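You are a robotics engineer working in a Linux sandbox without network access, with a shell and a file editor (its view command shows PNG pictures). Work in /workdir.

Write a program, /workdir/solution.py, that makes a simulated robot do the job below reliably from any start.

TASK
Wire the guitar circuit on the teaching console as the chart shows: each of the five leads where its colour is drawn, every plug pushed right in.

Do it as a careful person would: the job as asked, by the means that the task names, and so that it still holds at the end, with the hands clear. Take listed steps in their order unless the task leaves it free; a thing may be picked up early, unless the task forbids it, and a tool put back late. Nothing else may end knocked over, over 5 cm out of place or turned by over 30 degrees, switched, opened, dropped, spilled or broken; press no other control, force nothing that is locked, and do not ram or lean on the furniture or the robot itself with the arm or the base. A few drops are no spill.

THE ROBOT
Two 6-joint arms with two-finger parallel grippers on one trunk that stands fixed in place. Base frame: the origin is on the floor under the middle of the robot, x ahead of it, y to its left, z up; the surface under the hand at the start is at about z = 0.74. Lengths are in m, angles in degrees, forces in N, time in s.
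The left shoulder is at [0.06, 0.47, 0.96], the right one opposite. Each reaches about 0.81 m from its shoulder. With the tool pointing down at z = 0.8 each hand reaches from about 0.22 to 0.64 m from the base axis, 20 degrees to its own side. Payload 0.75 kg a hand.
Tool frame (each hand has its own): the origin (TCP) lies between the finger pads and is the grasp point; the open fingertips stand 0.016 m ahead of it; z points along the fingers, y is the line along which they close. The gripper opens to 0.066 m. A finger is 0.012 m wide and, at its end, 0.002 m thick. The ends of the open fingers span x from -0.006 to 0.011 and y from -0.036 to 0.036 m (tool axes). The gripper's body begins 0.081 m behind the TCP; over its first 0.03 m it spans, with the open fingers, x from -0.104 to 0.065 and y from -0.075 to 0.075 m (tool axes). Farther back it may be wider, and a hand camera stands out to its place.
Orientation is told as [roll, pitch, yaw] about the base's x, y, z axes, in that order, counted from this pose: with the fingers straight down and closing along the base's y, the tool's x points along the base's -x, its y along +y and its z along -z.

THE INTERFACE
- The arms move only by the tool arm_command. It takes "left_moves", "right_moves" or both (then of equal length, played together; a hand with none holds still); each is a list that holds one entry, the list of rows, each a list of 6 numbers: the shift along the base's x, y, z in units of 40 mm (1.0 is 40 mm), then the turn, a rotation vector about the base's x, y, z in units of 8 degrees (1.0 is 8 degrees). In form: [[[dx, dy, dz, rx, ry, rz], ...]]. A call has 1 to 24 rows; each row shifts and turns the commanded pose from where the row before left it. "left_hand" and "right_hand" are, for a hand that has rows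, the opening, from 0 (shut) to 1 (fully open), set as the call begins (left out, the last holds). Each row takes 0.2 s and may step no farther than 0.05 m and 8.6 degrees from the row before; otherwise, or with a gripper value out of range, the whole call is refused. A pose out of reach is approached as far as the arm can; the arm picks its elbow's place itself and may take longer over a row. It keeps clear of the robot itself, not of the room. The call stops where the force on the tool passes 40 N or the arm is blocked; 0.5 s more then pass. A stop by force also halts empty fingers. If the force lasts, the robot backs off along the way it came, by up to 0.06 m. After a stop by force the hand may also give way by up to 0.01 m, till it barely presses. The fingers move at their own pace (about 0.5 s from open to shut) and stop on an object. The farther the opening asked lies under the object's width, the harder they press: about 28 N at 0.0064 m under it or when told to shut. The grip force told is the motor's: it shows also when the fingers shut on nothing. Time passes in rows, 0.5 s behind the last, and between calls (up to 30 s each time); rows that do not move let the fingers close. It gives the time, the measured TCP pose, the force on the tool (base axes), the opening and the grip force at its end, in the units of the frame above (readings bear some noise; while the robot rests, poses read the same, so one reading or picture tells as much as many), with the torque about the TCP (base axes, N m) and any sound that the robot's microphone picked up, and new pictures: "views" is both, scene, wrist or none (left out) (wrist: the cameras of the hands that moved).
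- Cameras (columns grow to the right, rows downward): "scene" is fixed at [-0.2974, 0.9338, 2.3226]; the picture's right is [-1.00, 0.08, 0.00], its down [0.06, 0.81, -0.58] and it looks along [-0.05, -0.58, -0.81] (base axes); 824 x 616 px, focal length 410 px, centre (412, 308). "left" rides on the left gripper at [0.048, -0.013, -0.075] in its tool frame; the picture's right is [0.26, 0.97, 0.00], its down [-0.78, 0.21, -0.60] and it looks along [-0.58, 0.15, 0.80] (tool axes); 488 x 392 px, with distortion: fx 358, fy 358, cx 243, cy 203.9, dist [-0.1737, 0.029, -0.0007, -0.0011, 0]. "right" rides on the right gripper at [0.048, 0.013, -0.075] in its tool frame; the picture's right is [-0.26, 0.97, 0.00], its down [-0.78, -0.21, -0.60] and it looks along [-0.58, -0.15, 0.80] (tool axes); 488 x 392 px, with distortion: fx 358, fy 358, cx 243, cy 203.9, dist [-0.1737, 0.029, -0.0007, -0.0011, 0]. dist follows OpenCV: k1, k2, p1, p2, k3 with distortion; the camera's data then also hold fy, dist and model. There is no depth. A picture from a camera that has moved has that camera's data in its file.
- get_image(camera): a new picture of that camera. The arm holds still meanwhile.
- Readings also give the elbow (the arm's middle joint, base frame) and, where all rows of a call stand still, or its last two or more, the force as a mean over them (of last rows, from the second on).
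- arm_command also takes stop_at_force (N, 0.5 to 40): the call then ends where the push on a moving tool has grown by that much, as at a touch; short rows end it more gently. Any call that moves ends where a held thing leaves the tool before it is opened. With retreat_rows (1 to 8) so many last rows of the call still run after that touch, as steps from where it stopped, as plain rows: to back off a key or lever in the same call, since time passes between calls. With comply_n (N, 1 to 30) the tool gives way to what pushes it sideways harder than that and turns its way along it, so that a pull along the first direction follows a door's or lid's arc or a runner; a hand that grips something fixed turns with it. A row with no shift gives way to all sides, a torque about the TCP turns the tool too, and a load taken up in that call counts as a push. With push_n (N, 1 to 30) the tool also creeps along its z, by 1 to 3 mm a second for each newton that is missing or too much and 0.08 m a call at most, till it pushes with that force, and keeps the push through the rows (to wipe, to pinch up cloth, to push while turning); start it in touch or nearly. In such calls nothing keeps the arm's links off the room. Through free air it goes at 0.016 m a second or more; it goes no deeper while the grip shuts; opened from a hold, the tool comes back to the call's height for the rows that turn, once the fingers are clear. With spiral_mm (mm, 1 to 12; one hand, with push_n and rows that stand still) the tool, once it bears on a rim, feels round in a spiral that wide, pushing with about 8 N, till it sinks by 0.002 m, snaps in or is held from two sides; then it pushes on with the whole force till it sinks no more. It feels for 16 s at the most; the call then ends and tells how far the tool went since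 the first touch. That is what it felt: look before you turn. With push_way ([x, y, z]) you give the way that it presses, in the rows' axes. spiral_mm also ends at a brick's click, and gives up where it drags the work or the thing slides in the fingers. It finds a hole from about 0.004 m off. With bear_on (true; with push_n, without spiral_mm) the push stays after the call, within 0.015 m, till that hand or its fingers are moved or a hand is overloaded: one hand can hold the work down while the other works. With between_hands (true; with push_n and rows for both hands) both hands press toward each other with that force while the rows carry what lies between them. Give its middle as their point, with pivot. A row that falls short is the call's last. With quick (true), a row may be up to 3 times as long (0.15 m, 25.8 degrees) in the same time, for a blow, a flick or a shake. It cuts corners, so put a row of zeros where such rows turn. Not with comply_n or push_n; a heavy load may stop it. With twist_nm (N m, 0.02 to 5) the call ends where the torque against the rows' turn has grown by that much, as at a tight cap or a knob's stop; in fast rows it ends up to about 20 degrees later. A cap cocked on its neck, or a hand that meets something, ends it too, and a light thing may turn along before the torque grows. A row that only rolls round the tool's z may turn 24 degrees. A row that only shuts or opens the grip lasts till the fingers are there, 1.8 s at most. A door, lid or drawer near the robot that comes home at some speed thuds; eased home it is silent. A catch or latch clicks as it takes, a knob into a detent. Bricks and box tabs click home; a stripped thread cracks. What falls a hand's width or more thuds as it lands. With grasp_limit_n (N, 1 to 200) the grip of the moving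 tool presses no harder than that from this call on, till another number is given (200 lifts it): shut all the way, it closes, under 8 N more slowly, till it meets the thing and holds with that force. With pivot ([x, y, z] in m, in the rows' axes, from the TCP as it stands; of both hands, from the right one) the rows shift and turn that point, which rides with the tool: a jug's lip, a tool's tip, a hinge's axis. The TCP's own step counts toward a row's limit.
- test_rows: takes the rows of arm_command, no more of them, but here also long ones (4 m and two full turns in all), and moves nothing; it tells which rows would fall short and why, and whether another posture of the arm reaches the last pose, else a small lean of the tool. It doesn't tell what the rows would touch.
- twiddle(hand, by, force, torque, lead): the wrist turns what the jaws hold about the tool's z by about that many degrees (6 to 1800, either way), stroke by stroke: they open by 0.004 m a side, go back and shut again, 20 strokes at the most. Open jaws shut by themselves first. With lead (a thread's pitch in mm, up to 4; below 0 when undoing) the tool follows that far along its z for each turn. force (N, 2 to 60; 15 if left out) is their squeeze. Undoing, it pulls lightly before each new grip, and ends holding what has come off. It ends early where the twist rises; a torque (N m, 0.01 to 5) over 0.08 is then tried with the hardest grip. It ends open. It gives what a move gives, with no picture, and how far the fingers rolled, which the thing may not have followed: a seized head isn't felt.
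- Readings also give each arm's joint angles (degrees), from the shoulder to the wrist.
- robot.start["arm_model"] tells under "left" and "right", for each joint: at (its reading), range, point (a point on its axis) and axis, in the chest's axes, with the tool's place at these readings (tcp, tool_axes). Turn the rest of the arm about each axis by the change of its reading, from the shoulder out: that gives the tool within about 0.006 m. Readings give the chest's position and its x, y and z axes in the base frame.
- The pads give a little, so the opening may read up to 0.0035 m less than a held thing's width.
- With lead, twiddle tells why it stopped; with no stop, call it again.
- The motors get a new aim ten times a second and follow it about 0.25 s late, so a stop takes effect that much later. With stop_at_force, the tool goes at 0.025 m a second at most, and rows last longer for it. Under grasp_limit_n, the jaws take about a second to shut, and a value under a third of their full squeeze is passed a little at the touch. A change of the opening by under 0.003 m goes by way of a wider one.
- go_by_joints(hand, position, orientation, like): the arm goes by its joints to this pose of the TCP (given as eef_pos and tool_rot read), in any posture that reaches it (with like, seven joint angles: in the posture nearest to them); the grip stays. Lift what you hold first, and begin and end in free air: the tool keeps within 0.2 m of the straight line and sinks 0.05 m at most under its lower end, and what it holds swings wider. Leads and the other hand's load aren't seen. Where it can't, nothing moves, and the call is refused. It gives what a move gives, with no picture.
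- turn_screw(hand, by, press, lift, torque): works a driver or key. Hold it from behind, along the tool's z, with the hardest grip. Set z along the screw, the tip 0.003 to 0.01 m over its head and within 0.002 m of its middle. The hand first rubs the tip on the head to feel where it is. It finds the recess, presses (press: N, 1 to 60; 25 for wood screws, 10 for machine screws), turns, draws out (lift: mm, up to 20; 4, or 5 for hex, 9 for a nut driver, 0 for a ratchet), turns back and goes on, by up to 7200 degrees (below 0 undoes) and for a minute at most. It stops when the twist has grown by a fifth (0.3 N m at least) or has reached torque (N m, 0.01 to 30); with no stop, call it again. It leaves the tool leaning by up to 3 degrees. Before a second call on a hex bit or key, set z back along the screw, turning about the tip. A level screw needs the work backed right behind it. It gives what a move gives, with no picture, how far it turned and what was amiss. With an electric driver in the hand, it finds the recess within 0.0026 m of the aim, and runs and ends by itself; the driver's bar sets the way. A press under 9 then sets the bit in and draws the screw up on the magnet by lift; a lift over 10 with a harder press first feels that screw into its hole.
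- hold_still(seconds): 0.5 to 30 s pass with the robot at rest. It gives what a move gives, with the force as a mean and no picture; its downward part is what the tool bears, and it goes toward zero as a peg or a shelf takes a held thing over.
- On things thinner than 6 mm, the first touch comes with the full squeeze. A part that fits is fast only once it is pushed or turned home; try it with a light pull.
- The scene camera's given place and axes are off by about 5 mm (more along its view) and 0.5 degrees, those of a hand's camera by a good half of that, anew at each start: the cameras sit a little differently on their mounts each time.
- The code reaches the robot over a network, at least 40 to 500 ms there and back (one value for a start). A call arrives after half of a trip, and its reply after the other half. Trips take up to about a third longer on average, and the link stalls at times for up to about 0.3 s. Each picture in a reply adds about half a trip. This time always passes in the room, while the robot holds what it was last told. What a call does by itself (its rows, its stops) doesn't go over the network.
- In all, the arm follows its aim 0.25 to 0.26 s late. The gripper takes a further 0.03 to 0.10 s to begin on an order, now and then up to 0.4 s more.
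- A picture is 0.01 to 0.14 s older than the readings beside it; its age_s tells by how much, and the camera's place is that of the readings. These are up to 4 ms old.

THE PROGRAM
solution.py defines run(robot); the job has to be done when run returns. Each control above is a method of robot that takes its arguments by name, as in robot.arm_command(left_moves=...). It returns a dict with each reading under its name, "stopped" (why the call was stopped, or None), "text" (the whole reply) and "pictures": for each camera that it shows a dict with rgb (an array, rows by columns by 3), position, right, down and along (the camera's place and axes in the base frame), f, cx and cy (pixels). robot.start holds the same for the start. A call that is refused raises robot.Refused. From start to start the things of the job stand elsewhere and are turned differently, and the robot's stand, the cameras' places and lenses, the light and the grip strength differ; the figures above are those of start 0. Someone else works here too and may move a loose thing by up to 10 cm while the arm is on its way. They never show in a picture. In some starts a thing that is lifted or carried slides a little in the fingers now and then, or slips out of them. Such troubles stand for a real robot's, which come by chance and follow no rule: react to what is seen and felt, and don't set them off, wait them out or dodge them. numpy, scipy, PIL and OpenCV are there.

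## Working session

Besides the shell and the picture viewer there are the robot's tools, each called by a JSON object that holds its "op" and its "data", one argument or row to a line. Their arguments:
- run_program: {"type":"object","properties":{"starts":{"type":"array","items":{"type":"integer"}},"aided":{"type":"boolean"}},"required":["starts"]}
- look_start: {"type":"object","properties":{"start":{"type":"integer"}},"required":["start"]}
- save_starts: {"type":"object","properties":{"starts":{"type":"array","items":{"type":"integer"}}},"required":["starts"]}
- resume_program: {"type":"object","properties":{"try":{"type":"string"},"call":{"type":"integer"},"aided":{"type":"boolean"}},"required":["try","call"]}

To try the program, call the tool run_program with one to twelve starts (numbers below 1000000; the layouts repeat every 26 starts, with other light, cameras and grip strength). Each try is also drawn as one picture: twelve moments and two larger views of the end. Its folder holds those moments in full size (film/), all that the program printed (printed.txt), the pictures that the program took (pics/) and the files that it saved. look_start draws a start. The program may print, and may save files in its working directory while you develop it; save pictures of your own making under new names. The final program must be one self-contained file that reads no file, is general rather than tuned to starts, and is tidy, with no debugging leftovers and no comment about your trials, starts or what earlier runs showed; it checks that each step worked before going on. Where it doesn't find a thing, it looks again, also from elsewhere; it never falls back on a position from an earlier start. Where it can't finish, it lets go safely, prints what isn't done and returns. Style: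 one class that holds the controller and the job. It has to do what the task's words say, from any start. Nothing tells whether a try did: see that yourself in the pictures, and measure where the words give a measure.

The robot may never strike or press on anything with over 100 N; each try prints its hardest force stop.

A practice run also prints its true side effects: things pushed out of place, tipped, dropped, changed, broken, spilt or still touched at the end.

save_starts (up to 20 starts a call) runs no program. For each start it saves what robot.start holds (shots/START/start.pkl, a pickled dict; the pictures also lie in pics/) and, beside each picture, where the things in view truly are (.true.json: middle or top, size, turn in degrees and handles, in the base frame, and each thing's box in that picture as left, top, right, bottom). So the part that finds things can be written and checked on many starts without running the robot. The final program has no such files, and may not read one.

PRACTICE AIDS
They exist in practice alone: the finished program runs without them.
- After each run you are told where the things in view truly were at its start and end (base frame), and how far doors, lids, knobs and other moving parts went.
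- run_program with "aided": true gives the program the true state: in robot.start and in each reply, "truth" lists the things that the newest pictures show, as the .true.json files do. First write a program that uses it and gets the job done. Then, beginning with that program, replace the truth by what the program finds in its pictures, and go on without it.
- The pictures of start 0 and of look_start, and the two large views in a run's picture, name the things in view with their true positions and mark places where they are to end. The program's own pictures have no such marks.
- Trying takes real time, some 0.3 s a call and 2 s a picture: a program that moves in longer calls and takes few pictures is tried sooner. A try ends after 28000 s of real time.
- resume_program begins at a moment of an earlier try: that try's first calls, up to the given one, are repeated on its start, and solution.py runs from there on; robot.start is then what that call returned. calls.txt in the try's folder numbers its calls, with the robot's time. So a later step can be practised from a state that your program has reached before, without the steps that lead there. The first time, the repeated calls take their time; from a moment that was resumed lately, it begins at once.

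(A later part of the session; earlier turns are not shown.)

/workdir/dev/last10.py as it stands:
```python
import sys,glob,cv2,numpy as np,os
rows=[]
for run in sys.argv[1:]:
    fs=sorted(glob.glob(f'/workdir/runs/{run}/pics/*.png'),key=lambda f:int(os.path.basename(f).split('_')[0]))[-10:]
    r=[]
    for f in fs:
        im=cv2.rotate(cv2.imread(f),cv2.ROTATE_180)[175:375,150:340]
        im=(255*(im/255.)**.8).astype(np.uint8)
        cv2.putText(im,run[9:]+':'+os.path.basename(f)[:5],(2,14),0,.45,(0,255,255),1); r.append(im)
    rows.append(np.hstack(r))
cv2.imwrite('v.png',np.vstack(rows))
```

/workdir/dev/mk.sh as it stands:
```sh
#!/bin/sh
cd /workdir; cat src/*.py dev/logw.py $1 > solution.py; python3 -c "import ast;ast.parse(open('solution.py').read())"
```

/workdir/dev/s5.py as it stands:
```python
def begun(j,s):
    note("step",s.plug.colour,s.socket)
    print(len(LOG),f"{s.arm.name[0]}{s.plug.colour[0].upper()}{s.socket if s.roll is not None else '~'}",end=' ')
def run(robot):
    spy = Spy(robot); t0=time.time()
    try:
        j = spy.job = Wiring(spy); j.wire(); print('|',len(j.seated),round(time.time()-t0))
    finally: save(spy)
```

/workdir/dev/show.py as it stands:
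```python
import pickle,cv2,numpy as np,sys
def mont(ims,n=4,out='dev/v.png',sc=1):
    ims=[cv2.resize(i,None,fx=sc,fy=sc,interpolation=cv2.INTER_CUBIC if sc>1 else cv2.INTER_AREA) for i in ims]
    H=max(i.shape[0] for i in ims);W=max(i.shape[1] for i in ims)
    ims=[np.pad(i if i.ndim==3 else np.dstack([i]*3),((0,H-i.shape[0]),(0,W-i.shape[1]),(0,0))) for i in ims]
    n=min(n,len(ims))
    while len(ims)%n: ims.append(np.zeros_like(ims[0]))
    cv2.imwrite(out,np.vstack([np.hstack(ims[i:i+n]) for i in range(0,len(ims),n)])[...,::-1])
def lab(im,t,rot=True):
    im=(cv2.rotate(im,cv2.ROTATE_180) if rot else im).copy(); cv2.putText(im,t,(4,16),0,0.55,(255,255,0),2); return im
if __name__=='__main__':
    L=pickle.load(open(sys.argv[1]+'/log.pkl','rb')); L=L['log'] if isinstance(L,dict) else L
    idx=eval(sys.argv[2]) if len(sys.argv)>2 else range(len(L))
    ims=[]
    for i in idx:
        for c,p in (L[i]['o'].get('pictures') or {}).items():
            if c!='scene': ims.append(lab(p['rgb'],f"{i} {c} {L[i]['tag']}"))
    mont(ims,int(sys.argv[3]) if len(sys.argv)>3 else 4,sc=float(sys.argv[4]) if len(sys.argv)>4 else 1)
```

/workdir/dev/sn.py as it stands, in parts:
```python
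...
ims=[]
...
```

{"op": "run_program", "data": {
  "starts": [124,125,126,127,128,129,130,131,132,133,134,135]
}}

```text
start 124: the program ran to its end; ended at 991 s after 574 calls; force stops 0; side effects: none; picture: runs/029_start124/film.png
truly, at the start (base frame, m): red lead middle [0.355, 0.147, 0.743]; red plug middle [0.488, 0.16, 0.746], turned -96.0 degrees; red plug middle [0.482, 0.106, 0.746], turned -96.0 degrees; yellow lead middle [0.287, 0.225, 0.743]; yellow plug middle [0.404, 0.288, 0.746], turned -73.0 degrees; yellow plug middle [0.42, 0.237, 0.746], turned -73.0 degrees; blue lead middle [0.317, -0.036, 0.743]; blue plug middle [0.425, 0.043, 0.746], turned -65.0 degrees; blue plug middle [0.447, -0.007, 0.746], turned -65.0 degrees; green lead middle [0.357, -0.194, 0.745]; green plug middle [0.486, -0.202, 0.746], turned -103.0 degrees; green plug middle [0.479, -0.256, 0.746], turned -109.0 degrees; white lead middle [0.288, -0.127, 0.744]; white plug middle [0.411, -0.066, 0.746], turned -74.0 degrees; white plug middle [0.418, -0.116, 0.747], turned -72.0 degrees
truly, at the end (base frame, m): red lead middle [0.408, 0.22, 0.758]; red plug middle [0.536, 0.287, 0.772], turned -90.0 degrees; red plug middle [0.536, 0.178, 0.772], turned -90.0 degrees; yellow lead middle [0.411, 0.198, 0.754]; yellow plug middle [0.536, 0.233, 0.772], turned -90.0 degrees; yellow plug middle [0.536, 0.123, 0.772], turned -90.0 degrees; blue lead middle [0.444, -0.05, 0.761]; blue plug middle [0.536, 0.067, 0.772], turned -90.0 degrees; green lead middle [0.467, -0.101, 0.767]; white lead middle [0.428, -0.098, 0.762]; knurled brass nut middle [0.485, 0.64, 0.745], turned -90.0 degrees

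start 125: the program ran to its end; ended at 845 s after 518 calls; force stops 0; side effects: none; picture: runs/029_start125/film.png
truly, at the start (base frame, m): red lead middle [0.314, -0.017, 0.744]; red plug middle [0.412, 0.072, 0.746], turned -61.0 degrees; red plug middle [0.439, 0.027, 0.746], turned -57.0 degrees; yellow lead middle [0.329, 0.096, 0.743]; yellow plug middle [0.428, 0.185, 0.746], turned -60.0 degrees; yellow plug middle [0.455, 0.139, 0.746], turned -60.0 degrees; blue lead middle [0.293, -0.068, 0.744]; blue plug middle [0.423, -0.065, 0.747], turned -102.0 degrees; blue plug middle [0.421, -0.114, 0.746], turned -98.0 degrees; green lead middle [0.329, -0.248, 0.743]; green plug middle [0.462, -0.25, 0.746], turned -99.0 degrees; green plug middle [0.451, -0.303, 0.746], turned -103.0 degrees; white lead middle [0.285, -0.189, 0.744]; white plug middle [0.413, -0.152, 0.746], turned -85.0 degrees; white plug middle [0.419, -0.201, 0.746], turned -89.0 degrees
truly, at the end (base frame, m): red lead middle [0.408, 0.121, 0.758]; red plug middle [0.536, 0.187, 0.772], turned -90.0 degrees; red plug middle [0.536, 0.077, 0.772], turned -90.0 degrees; yellow lead middle [0.411, 0.097, 0.756]; yellow plug middle [0.536, 0.133, 0.772], turned -90.0 degrees; yellow plug middle [0.536, 0.023, 0.772], turned -90.0 degrees; blue lead middle [0.411, -0.114, 0.757]; blue plug middle [0.536, -0.032, 0.772], turned -90.0 degrees; green lead middle [0.417, -0.196, 0.756]; green plug middle [0.536, -0.088, 0.772], turned -89.0 degrees; green plug middle [0.536, -0.253, 0.772], turned -90.0 degrees; white lead middle [0.411, -0.221, 0.757]; white plug middle [0.536, -0.142, 0.772], turned -90.0 degrees; white plug middle [0.536, -0.307, 0.772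], turned -90.0 degrees; knurled brass nut middle [0.485, 0.54, 0.745], turned -90.0 degrees; hand rest middle [0.482, 0.655, 0.745], turned 0.0 degrees
Setback: the green plug sits badly between the fingers.

start 126: the program ran to its end; ended at 890 s after 508 calls; force stops 0; side effects: none; picture: runs/029_start126/film.png
truly, at the start (base frame, m): red lead middle [0.347, -0.008, 0.743]; red plug middle [0.467, 0.049, 0.746], turned -76.0 degrees; red plug middle [0.48, -0.003, 0.746], turned -76.0 degrees; yellow lead middle [0.278, 0.181, 0.743]; yellow plug middle [0.411, 0.167, 0.746], turned -107.0 degrees; yellow plug middle [0.395, 0.116, 0.746], turned -107.0 degrees; blue lead middle [0.312, -0.124, 0.743]; blue plug middle [0.445, -0.106, 0.746], turned -94.0 degrees; blue plug middle [0.441, -0.16, 0.746], turned -94.0 degrees; green lead middle [0.316, -0.355, 0.743]; green plug middle [0.441, -0.307, 0.746], turned -81.0 degrees; green plug middle [0.45, -0.36, 0.746], turned -81.0 degrees; white lead middle [0.339, -0.24, 0.743]; white plug middle [0.47, -0.21, 0.746], turned -89.0 degrees; white plug middle [0.471, -0.264, 0.746], turned -89.0 degrees
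truly, at the end (base frame, m): red lead middle [0.409, 0.07, 0.757]; red plug middle [0.536, 0.137, 0.772], turned -90.0 degrees; red plug middle [0.536, 0.027, 0.772], turned -89.0 degrees; yellow lead middle [0.41, 0.045, 0.758]; yellow plug middle [0.536, 0.083, 0.772], turned -90.0 degrees; yellow plug middle [0.536, -0.028, 0.772], turned -90.0 degrees; blue lead middle [0.411, -0.164, 0.759]; blue plug middle [0.536, -0.082, 0.772], turned -90.0 degrees; blue plug middle [0.536, -0.247, 0.772], turned -90.0 degrees; green lead middle [0.413, -0.236, 0.758]; green plug middle [0.536, -0.138, 0.772], turned -90.0 degrees; green plug middle [0.536, -0.302, 0.772], turned -90.0 degrees; white lead middle [0.413, -0.261, 0.757]; white plug middle [0.536, -0.192, 0.772], turned -90.0 degrees; white plug middle [0.536, -0.357, 0.772], turned -90.0 degrees; knurled brass nut middle [0.485, 0.49, 0.745], turned -90.0 degrees

start 127: the program ran to its end; ended at 879 s after 507 calls; force stops 0; side effects: none; picture: runs/029_start127/film.png
truly, at the start (base frame, m): red lead middle [0.323, 0.2, 0.746]; red plug middle [0.453, 0.184, 0.747], turned 88.0 degrees; red plug middle [0.43, 0.133, 0.746], turned 53.0 degrees; yellow lead middle [0.355, 0.247, 0.743]; yellow plug middle [0.479, 0.297, 0.746], turned -80.0 degrees; yellow plug middle [0.488, 0.244, 0.746], turned -80.0 degrees; blue lead middle [0.343, 0.077, 0.743]; blue plug middle [0.473, 0.053, 0.746], turned -111.0 degrees; blue plug middle [0.457, 0.006, 0.746], turned -113.0 degrees; green lead middle [0.356, -0.166, 0.743]; green plug middle [0.489, -0.151, 0.746], turned -95.0 degrees; green plug middle [0.484, -0.204, 0.746], turned -95.0 degrees; white lead middle [0.318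, -0.062, 0.743]; white plug middle [0.451, -0.045, 0.746], turned -94.0 degrees; white plug middle [0.447, -0.099, 0.746], turned -94.0 degrees
truly, at the end (base frame, m): red lead middle [0.408, 0.224, 0.757]; yellow lead middle [0.411, 0.201, 0.756]; yellow plug middle [0.536, 0.123, 0.772], turned -90.0 degrees; blue lead middle [0.411, -0.014, 0.758]; blue plug middle [0.536, 0.068, 0.772], turned -90.0 degrees; blue plug middle [0.536, -0.097, 0.772], turned -90.0 degrees; green lead middle [0.414, -0.087, 0.757]; green plug middle [0.536, 0.013, 0.772], turned -89.0 degrees; white lead middle [0.413, -0.114, 0.757]; white plug middle [0.536, -0.042, 0.772], turned -90.0 degrees

start 128: the program ran to its end; ended at 850 s after 500 calls; force stops 0; side effects: none; picture: runs/029_start128/film.png
truly, at the start (base frame, m): red lead middle [0.32, 0.092, 0.743]; red plug middle [0.453, 0.097, 0.746], turned -100.0 degrees; red plug middle [0.444, 0.044, 0.746], turned -100.0 degrees; yellow lead middle [0.336, 0.208, 0.743]; yellow plug middle [0.469, 0.22, 0.746], turned -96.0 degrees; yellow plug middle [0.463, 0.166, 0.746], turned -96.0 degrees; blue lead middle [0.286, -0.019, 0.743]; blue plug middle [0.419, -0.007, 0.746], turned -97.0 degrees; blue plug middle [0.412, -0.061, 0.746], turned -97.0 degrees; green lead middle [0.292, -0.277, 0.743]; green plug middle [0.425, -0.289, 0.746], turned -106.0 degrees; green plug middle [0.41, -0.34, 0.746], turned -106.0 degrees; white lead middle [0.35, -0.164, 0.743]; white plug middle [0.482, -0.138, 0.746], turned -91.0 degrees; white plug middle [0.481, -0.192, 0.746], turned -91.0 degrees
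truly, at the end (base frame, m): red lead middle [0.408, 0.124, 0.758]; red plug middle [0.536, 0.187, 0.772], turned -90.0 degrees; red plug middle [0.536, 0.077, 0.772], turned -89.0 degrees; yellow lead middle [0.412, 0.101, 0.756]; yellow plug middle [0.536, 0.133, 0.772], turned -90.0 degrees; yellow plug middle [0.536, 0.023, 0.772], turned -90.0 degrees; blue lead middle [0.41, -0.116, 0.76]; blue plug middle [0.536, -0.032, 0.772], turned -90.0 degrees; green lead middle [0.413, -0.185, 0.757]; green plug middle [0.536, -0.088, 0.772], turned -90.0 degrees; white lead middle [0.413, -0.21, 0.757]; white plug middle [0.536, -0.142, 0.772], turned -90.0 degrees; knurled brass nut middle [0.485, 0.54, 0.745], turned -90.0 degrees; hand rest middle [0.482, 0.655, 0.745], turned 0.0 degrees

start 129: the program ran to its end; ended at 834 s after 510 calls; force stops 0; side effects: none; picture: runs/029_start129/film.png
truly, at the start (base frame, m): red lead middle [0.314, 0.109, 0.743]; red plug middle [0.44, 0.153, 0.746], turned -82.0 degrees; red plug middle [0.447, 0.1, 0.746], turned -82.0 degrees; yellow lead middle [0.309, 0.297, 0.743]; yellow plug middle [0.442, 0.285, 0.746], turned -107.0 degrees; yellow plug middle [0.427, 0.233, 0.746], turned -107.0 degrees; blue lead middle [0.303, 0.022, 0.743]; blue plug middle [0.433, 0.053, 0.746], turned -88.0 degrees; blue plug middle [0.435, -0.001, 0.746], turned -88.0 degrees; green lead middle [0.294, -0.238, 0.743]; green plug middle [0.427, -0.224, 0.746], turned -96.0 degrees; green plug middle [0.422, -0.277, 0.746], turned -96.0 degrees; white lead middle [0.317, -0.093, 0.743]; white plug middle [0.45, -0.087, 0.746], turned -99.0 degrees; white plug middle [0.442, -0.14, 0.746], turned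 -99.0 degrees
truly, at the end (base frame, m): red lead middle [0.408, 0.175, 0.758]; red plug middle [0.536, 0.237, 0.772], turned -90.0 degrees; red plug middle [0.536, 0.127, 0.772], turned -89.0 degrees; yellow lead middle [0.413, 0.154, 0.757]; yellow plug middle [0.536, 0.183, 0.772], turned -90.0 degrees; yellow plug middle [0.536, 0.073, 0.772], turned -91.0 degrees; blue lead middle [0.41, -0.066, 0.759]; blue plug middle [0.536, 0.017, 0.772], turned -89.0 degrees; green lead middle [0.414, -0.137, 0.757]; green plug middle [0.536, -0.038, 0.772], turned -89.0 degrees; white lead middle [0.413, -0.165, 0.757]; white plug middle [0.536, -0.092, 0.772], turned -90.0 degrees; knurled brass nut middle [0.485, 0.59, 0.745], turned -90.0 degrees
Setback: the yellow plug slipped out.

start 130: the program ran to its end; ended at 803 s after 499 calls; force stops 0; side effects: none; picture: runs/029_start130/film.png
truly, at the start (base frame, m): red lead middle [0.275, 0.134, 0.743]; red plug middle [0.401, 0.179, 0.746], turned -82.0 degrees; red plug middle [0.409, 0.125, 0.746], turned -82.0 degrees; yellow lead middle [0.319, 0.356, 0.743]; yellow plug middle [0.449, 0.326, 0.746], turned -115.0 degrees; yellow plug middle [0.427, 0.277, 0.746], turned -115.0 degrees; blue lead middle [0.344, 0.058, 0.743]; blue plug middle [0.476, 0.08, 0.746], turned -92.0 degrees; blue plug middle [0.474, 0.026, 0.746], turned -92.0 degrees; green lead middle [0.31, -0.146, 0.743]; green plug middle [0.442, -0.164, 0.746], turned -109.0 degrees; green plug middle [0.424, -0.215, 0.746], turned -109.0 degrees; white lead middle [0.31, -0.043, 0.743]; white plug middle [0.439, -0.008, 0.746], turned -86.0 degrees; white plug middle [0.442, -0.062, 0.746], turned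 -86.0 degrees
truly, at the end (base frame, m): red lead middle [0.408, 0.224, 0.757]; yellow lead middle [0.412, 0.201, 0.756]; yellow plug middle [0.536, 0.123, 0.772], turned -90.0 degrees; blue lead middle [0.414, -0.031, 0.757]; blue plug middle [0.536, 0.067, 0.772], turned -89.0 degrees; blue plug middle [0.536, -0.097, 0.772], turned -90.0 degrees; green lead middle [0.438, -0.047, 0.759]; green plug middle [0.536, 0.013, 0.772], turned -90.0 degrees; white lead middle [0.411, -0.125, 0.756]; white plug middle [0.536, -0.042, 0.772], turned -90.0 degrees
Setback: the green plug has moved away.

start 131: the program ran to its end; ended at 910 s after 515 calls; force stops 0; side effects: none; picture: runs/029_start131/film.png
truly, at the start (base frame, m): red lead middle [0.282, -0.102, 0.743]; red plug middle [0.38, -0.011, 0.746], turned -59.0 degrees; red plug middle [0.408, -0.057, 0.746], turned -59.0 degrees; yellow lead middle [0.276, 0.085, 0.743]; yellow plug middle [0.397, 0.142, 0.746], turned -77.0 degrees; yellow plug middle [0.41, 0.089, 0.746], turned -77.0 degrees; blue lead middle [0.289, -0.184, 0.743]; blue plug middle [0.408, -0.122, 0.746], turned -74.0 degrees; blue plug middle [0.423, -0.174, 0.746], turned -74.0 degrees; green lead middle [0.299, -0.459, 0.744]; green plug middle [0.424, -0.417, 0.746], turned -83.0 degrees; green plug middle [0.434, -0.466, 0.746], turned -84.0 degrees; white lead middle [0.312, -0.407, 0.744]; white plug middle [0.407, -0.31, 0.746], turned -56.0 degrees; white plug middle [0.434, -0.358, 0.747], turned -56.0 degrees
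truly, at the end (base frame, m): red lead middle [0.358, 0.027, 0.757]; red plug middle [0.486, 0.087, 0.772], turned -90.0 degrees; red plug middle [0.486, -0.022, 0.772], turned -91.0 degrees; yellow lead middle [0.363, 0.005, 0.757]; yellow plug middle [0.486, 0.033, 0.772], turned -90.0 degrees; yellow plug middle [0.486, -0.077, 0.772], turned -90.0 degrees; blue lead middle [0.361, -0.214, 0.756]; blue plug middle [0.486, -0.132, 0.772], turned -90.0 degrees; blue plug middle [0.486, -0.297, 0.772], turned -90.0 degrees; green lead middle [0.376, -0.299, 0.772]; green plug middle [0.486, -0.188, 0.772], turned -90.0 degrees; green plug middle [0.486, -0.353, 0.772], turned -90.0 degrees; white lead middle [0.376, -0.318, 0.771]; white plug middle [0.486, -0.243, 0.772], turned -90.0 degrees; white plug middle [0.486, -0.408, 0.772], turned 90.0 degrees; knurled brass nut middle [0.435, 0.44, 0.745], turned -90.0 degrees

start 132: the program ran to its end; ended at 1006 s after 523 calls; force stops 0; side effects: none; picture: runs/029_start132/film.png
truly, at the start (base frame, m): red lead middle [0.284, 0.099, 0.743]; red plug middle [0.418, 0.1, 0.746], turned -101.0 degrees; red plug middle [0.408, 0.047, 0.746], turned -101.0 degrees; yellow lead middle [0.326, 0.229, 0.743]; yellow plug middle [0.457, 0.201, 0.746], turned -113.0 degrees; yellow plug middle [0.435, 0.152, 0.746], turned -113.0 degrees; blue lead middle [0.352, -0.03, 0.743]; blue plug middle [0.485, -0.016, 0.746], turned -96.0 degrees; blue plug middle [0.48, -0.07, 0.746], turned -96.0 degrees; green lead middle [0.339, -0.242, 0.745]; green plug middle [0.47, -0.27, 0.747], turned -115.0 degrees; green plug middle [0.448, -0.32, 0.746], turned -113.0 degrees; white lead middle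 [0.33, -0.21, 0.745]; white plug middle [0.429, -0.12, 0.746], turned -60.0 degrees; white plug middle [0.457, -0.168, 0.746], turned -62.0 degrees
truly, at the end (base frame, m): red lead middle [0.408, 0.124, 0.758]; red plug middle [0.536, 0.188, 0.772], turned -90.0 degrees; red plug middle [0.536, 0.078, 0.772], turned -90.0 degrees; yellow lead middle [0.412, 0.101, 0.757]; yellow plug middle [0.536, 0.133, 0.772], turned -90.0 degrees; yellow plug middle [0.536, 0.023, 0.772], turned -90.0 degrees; blue lead middle [0.411, -0.114, 0.757]; blue plug middle [0.536, -0.032, 0.772], turned -90.0 degrees; green lead middle [0.412, -0.172, 0.755]; green plug middle [0.536, -0.087, 0.772], turned -90.0 degrees; green plug middle [0.536, -0.252, 0.772], turned -90.0 degrees; white lead middle [0.411, -0.227, 0.756]; knurled brass nut middle [0.485, 0.54, 0.745], turned -90.0 degrees; hand rest middle [0.482, 0.655, 0.745], turned 0.0 degrees
Setback: the red plug slipped out.
Setback: the red plug is not seen right in.

start 133: the program ran to its end; ended at 1242 s after 645 calls; force stops 0; side effects: none; picture: runs/029_start133/film.png
truly, at the start (base frame, m): red lead middle [0.272, -0.002, 0.744]; red plug middle [0.398, 0.057, 0.746], turned -74.0 degrees; red plug middle [0.399, 0.003, 0.746], turned -72.0 degrees; yellow lead middle [0.315, 0.234, 0.743]; yellow plug middle [0.443, 0.197, 0.746], turned -118.0 degrees; yellow plug middle [0.418, 0.149, 0.746], turned -118.0 degrees; blue lead middle [0.273, -0.071, 0.744]; blue plug middle [0.393, -0.043, 0.747], turned -94.0 degrees; blue plug middle [0.413, -0.093, 0.746], turned -89.0 degrees; green lead middle [0.276, -0.226, 0.744]; green plug middle [0.403, -0.263, 0.747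], turned -115.0 degrees; green plug middle [0.38, -0.312, 0.746], turned -116.0 degrees; white lead middle [0.312, -0.2, 0.744]; white plug middle [0.436, -0.147, 0.746], turned -79.0 degrees; white plug middle [0.445, -0.2, 0.746], turned -80.0 degrees
truly, at the end (base frame, m): red lead middle [0.486, 0.058, 0.77]; red plug middle [0.536, 0.187, 0.772], turned -89.0 degrees; red plug middle [0.535, 0.078, 0.772], turned -90.0 degrees; yellow lead middle [0.408, 0.074, 0.755]; yellow plug middle [0.536, 0.132, 0.772], turned -90.0 degrees; yellow plug middle [0.536, 0.023, 0.772], turned -90.0 degrees; blue lead middle [0.421, -0.111, 0.754]; blue plug middle [0.536, -0.032, 0.772], turned -90.0 degrees; green lead middle [0.414, -0.188, 0.758]; green plug middle [0.536, -0.088, 0.772], turned -90.0 degrees; white lead middle [0.413, -0.213, 0.755]; white plug middle [0.536, -0.143, 0.772], turned -90.0 degrees; white plug middle [0.536, -0.307, 0.772], turned -90.0 degrees; knurled brass nut middle [0.485, 0.54, 0.745], turned -90.0 degrees; hand rest middle [0.482, 0.655, 0.745], turned 0.0 degrees
Setback: the yellow plug is not seen right in.

start 134: the program ran to its end; ended at 893 s after 511 calls; force stops 0; side effects: none; picture: runs/029_start134/film.png
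truly, at the start (base frame, m): red lead middle [0.269, 0.134, 0.743]; red plug middle [0.402, 0.121, 0.746], turned -108.0 degrees; red plug middle [0.386, 0.07, 0.746], turned -107.0 degrees; yellow lead middle [0.286, 0.244, 0.743]; yellow plug middle [0.413, 0.282, 0.746], turned -83.0 degrees; yellow plug middle [0.42, 0.227, 0.746], turned -93.0 degrees; blue lead middle [0.268, -0.011, 0.743]; blue plug middle [0.397, 0.026, 0.746], turned -86.0 degrees; blue plug middle [0.401, -0.028, 0.746], turned -86.0 degrees; green lead middle [0.313, -0.342, 0.742]; green plug middle [0.405, -0.246, 0.746], turned -55.0 degrees; green plug middle [0.436, -0.29, 0.746], turned -55.0 degrees; white lead middle [0.305, -0.104, 0.743]; white plug middle [0.439, -0.103, 0.746], turned -101.0 degrees; white plug middle [0.429, -0.156, 0.746], turned -101.0 degrees
truly, at the end (base frame, m): red lead middle [0.358, 0.174, 0.758]; red plug middle [0.486, 0.127, 0.772], turned -89.0 degrees; yellow lead middle [0.362, 0.151, 0.756]; yellow plug middle [0.486, 0.073, 0.772], turned -90.0 degrees; blue lead middle [0.36, -0.066, 0.76]; blue plug middle [0.486, 0.017, 0.772], turned -90.0 degrees; blue plug middle [0.486, -0.147, 0.772], turned -90.0 degrees; green lead middle [0.363, -0.135, 0.757]; green plug middle [0.486, -0.038, 0.772], turned -90.0 degrees; green plug middle [0.486, -0.202, 0.772], turned -90.0 degrees; white lead middle [0.363, -0.16, 0.757]; white plug middle [0.486, -0.092, 0.772], turned -90.0 degrees; white plug middle [0.486, -0.257, 0.772], turned -90.0 degrees

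start 135: the program ran to its end; ended at 1221 s after 739 calls; force stops 0; side effects: none; picture: runs/029_start135/film.png
truly, at the start (base frame, m): red lead middle [0.312, -0.081, 0.744]; red plug middle [0.438, -0.021, 0.746], turned -76.0 degrees; red plug middle [0.439, -0.074, 0.746], turned -73.0 degrees; yellow lead middle [0.295, 0.101, 0.743]; yellow plug middle [0.427, 0.083, 0.746], turned -110.0 degrees; yellow plug middle [0.409, 0.032, 0.746], turned -110.0 degrees; blue lead middle [0.274, -0.152, 0.744]; blue plug middle [0.397, -0.128, 0.747], turned -94.0 degrees; blue plug middle [0.412, -0.175, 0.746], turned -90.0 degrees; green lead middle [0.326, -0.407, 0.743]; green plug middle [0.444, -0.344, 0.746], turned -73.0 degrees; green plug middle [0.46, -0.396, 0.746], turned -73.0 degrees; white lead middle [0.279, -0.238, 0.743]; white plug middle [0.411, -0.222, 0.746], turned -95.0 degrees; white plug middle [0.407, -0.276, 0.746], turned -95.0 degrees
truly, at the end (base frame, m): red lead middle [0.489, -0.053, 0.775]; red plug middle [0.536, 0.087, 0.772], turned -89.0 degrees; red plug middle [0.536, -0.023, 0.772], turned -89.0 degrees; yellow lead middle [0.41, -0.032, 0.755]; yellow plug middle [0.536, 0.033, 0.772], turned -90.0 degrees; yellow plug middle [0.536, -0.077, 0.772], turned -90.0 degrees; blue lead middle [0.479, -0.169, 0.78]; blue plug middle [0.535, -0.133, 0.772], turned -90.0 degrees; green lead middle [0.433, -0.239, 0.758]; green plug middle [0.536, -0.352, 0.772], turned -91.0 degrees; white lead middle [0.478, -0.267, 0.772]; white plug middle [0.536, -0.407, 0.772], turned -91.0 degrees; knurled brass nut middle [0.485, 0.44, 0.745], turned -90.0 degrees; hand rest middle [0.482, 0.555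, 0.745], turned 0.0 degrees
Setback: the red plug is not where it seemed to be.
Setback: the right arm was stopped.
Setback: the red plug is not where it seemed to be.
Setback: the red plug is not seen right in.
```

```bash
cd /workdir/dev; python3 last10.py 029_start124 029_start125 029_start127 029_start128 029_start129 029_start130 029_start132 029_start133 029_start134 029_start135; python3 -c "
import cv2; im=cv2.imread('v.png'); cv2.imwrite('v1.png',cv2.resize(im,None,fx=.75,fy=.75,interpolation=cv2.INTER_AREA))"; ls ../runs/029_start135/pics/*.png | sed 's/.*\///; s/_\(.\).*/\1/' | tr '\n' ' '
```

```text
000l 000r 000s 003l 006r 009l 012r 013r 017l 018l 022l 027l 030l 031l 032l 033l 072l 073l 075l 077l 080l 086l 089l 090l 091l 092l 126l 127l 130r 131r 133r 136r 142r 144r 145r 146r 147r 182r 183r 184r 186r 189r 193r 196r 197r 198r 199r 234r 235r 238l 240r 241r 245r 249r 251r 252r 253r 254r 286r 287r 288r 289r 293r 297r 299r 300r 301r 302r 334r 335r 337l 340r 341r 344r 348r 350r 351r 352r 353r 385r 386r 387r 388r 391r 396r 399r 400r 401r 402r 434r 435r 436r 437r 438r 440r 441r 444r 448r 452r 453r 456l 458r 459r 462r 468r 473r 474r 476l 477l 478l 481l 486l 488l 489l 490l 492l 523l 524l 527r 528r 529r 530r 531r 534r 539r 543r 548r 549r 550r 551r 552r 554l 556r 557r 561r 567r 571r 572r 574l 576r 577r 580r 585r 588r 589r 590r 591r 613r 614r 615r 682r 683r 684r 704r 706l 707l 709r 710r 754r 755r 756r 757r 758r 759r 760r 762l 763l 765r 766r 783r 785l 786l 788r 789r 790r 791r 792r 793r 794r 
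```

View /workdir/dev/v1.png

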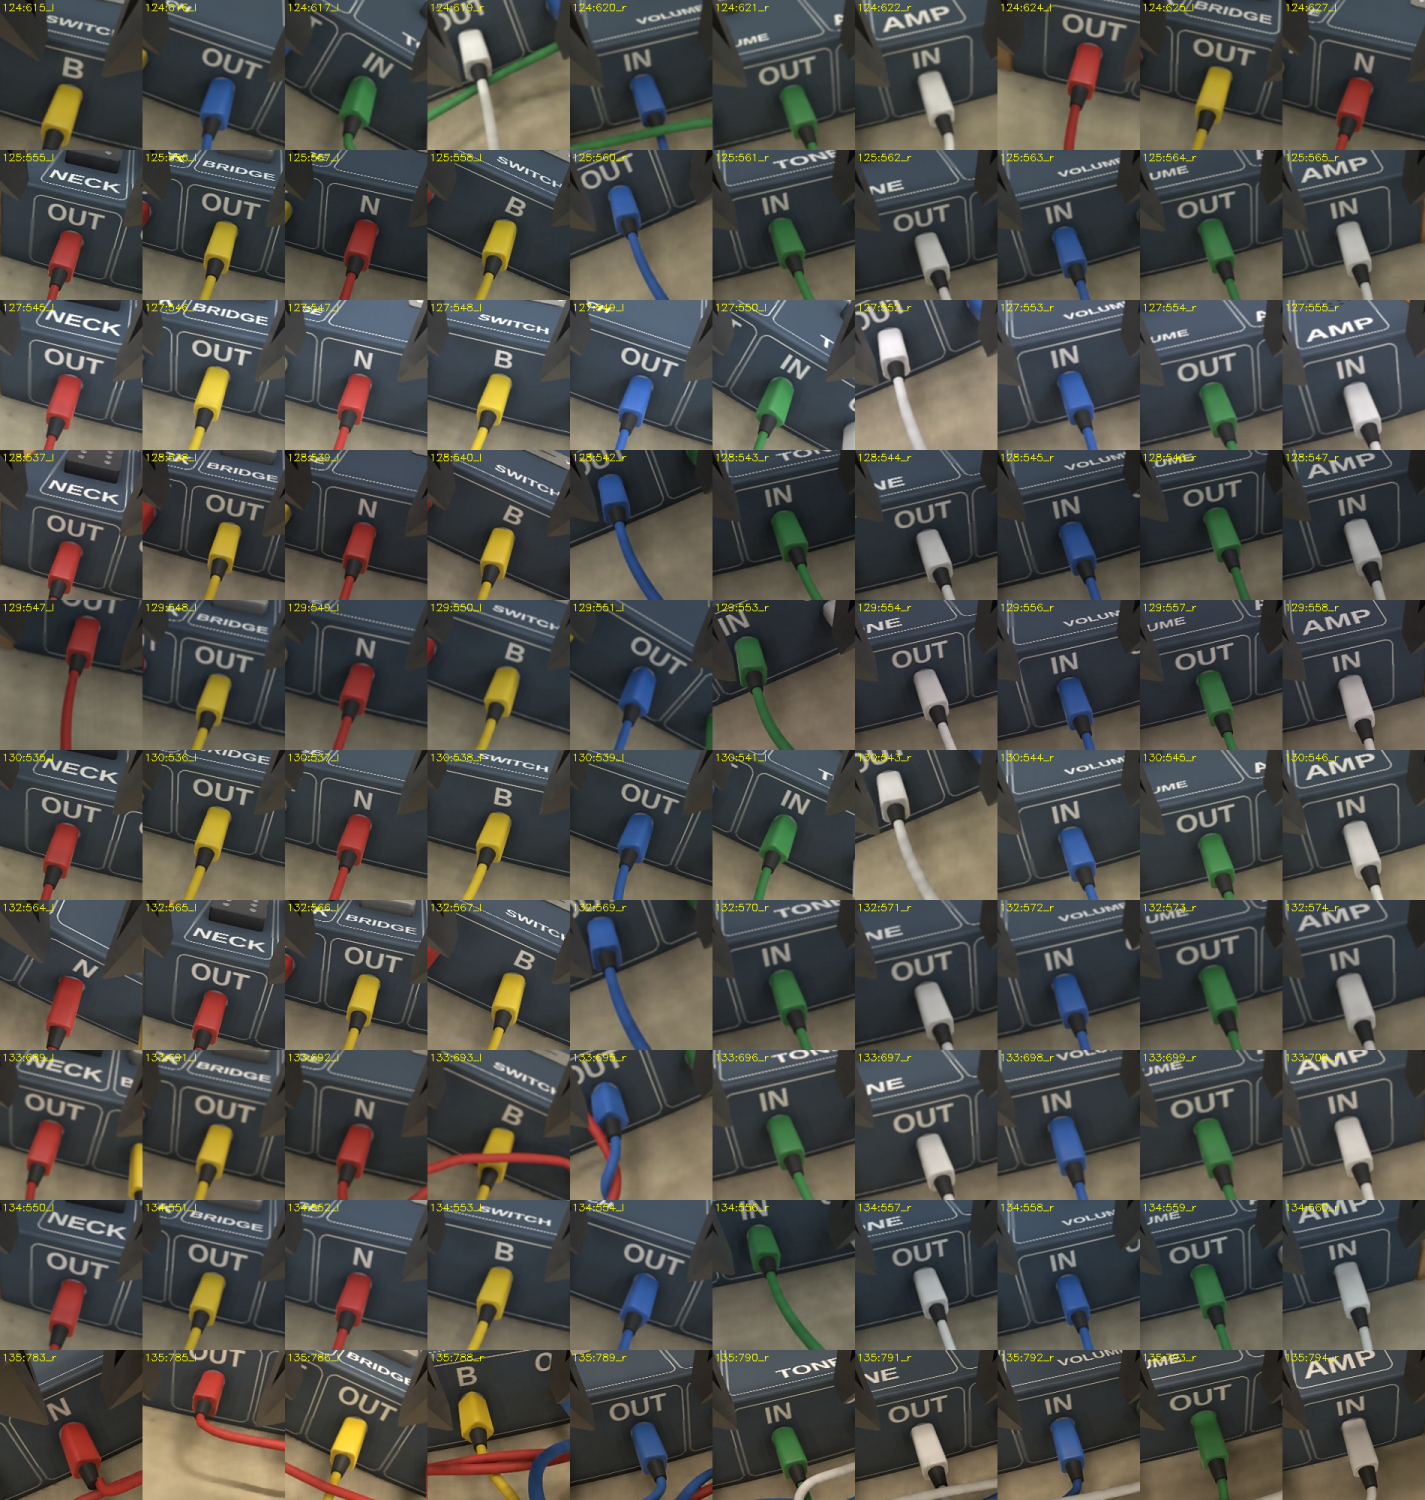

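```bash
cd /workdir/dev; cat > pl.py <<'EOF'
import sys,glob,cv2,numpy as np,os
from show import mont
sc=float(sys.argv[3]); ims=[]
for run,ns in eval(sys.argv[1]):
  for n in ns:
    f=[f for f in glob.glob(f'/workdir/runs/{run}/pics/{n:03d}_*.png') if 'scene' not in f][0]
    im=cv2.resize(cv2.rotate(cv2.imread(f),cv2.ROTATE_180)[150:],None,fx=sc,fy=sc,interpolation=cv2.INTER_AREA)[...,::-1]
    im=np.ascontiguousarray((255*(im/255.)**.9).astype(np.uint8)); cv2.putText(im,os.path.basename(f)[:5],(2,12),0,.45,(255,255,0),1); ims.append(im)
mont(ims,int(sys.argv[2]),'v.png')
EOF
python3 pl.py "[('029_start135',[3,6,73,127,130,183,235,238,287,335,337,386,435,453,456,474,476,524,527,552,554,572,574,614])]" 4 0.9
```

```text
(no output)
```

View /workdir/dev/v.png

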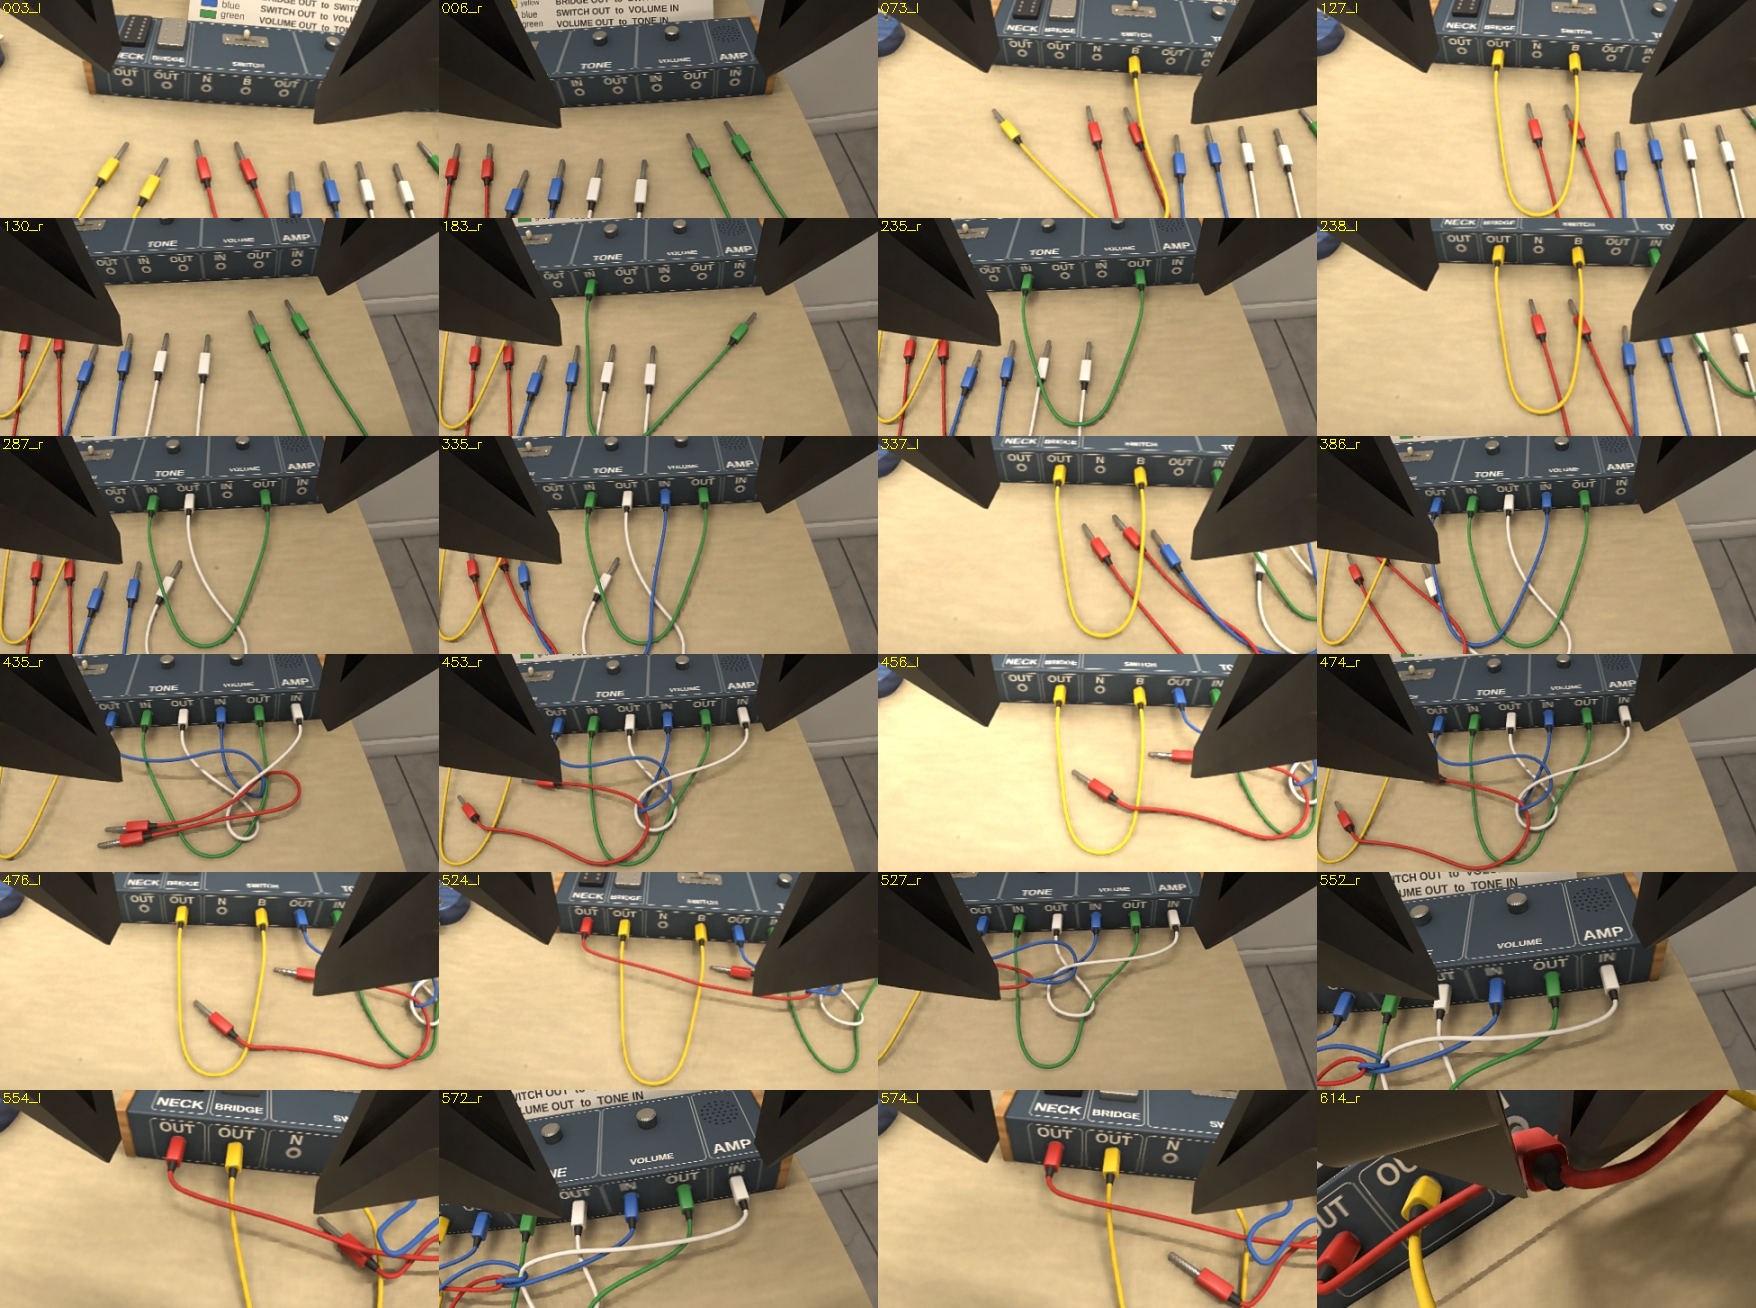

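```bash
cd /workdir/dev; cp -r ../src src_029; cp ../solution.py solution_029.py; ./mk.sh dev/s5.py; python3 -c "print([(s,s%26) for s in (159,161,185,187,211,213,237,239,263,265,289,291)])"
```

```text
[(159, 3), (161, 5), (185, 3), (187, 5), (211, 3), (213, 5), (237, 3), (239, 5), (263, 3), (265, 5), (289, 3), (291, 5)]
```

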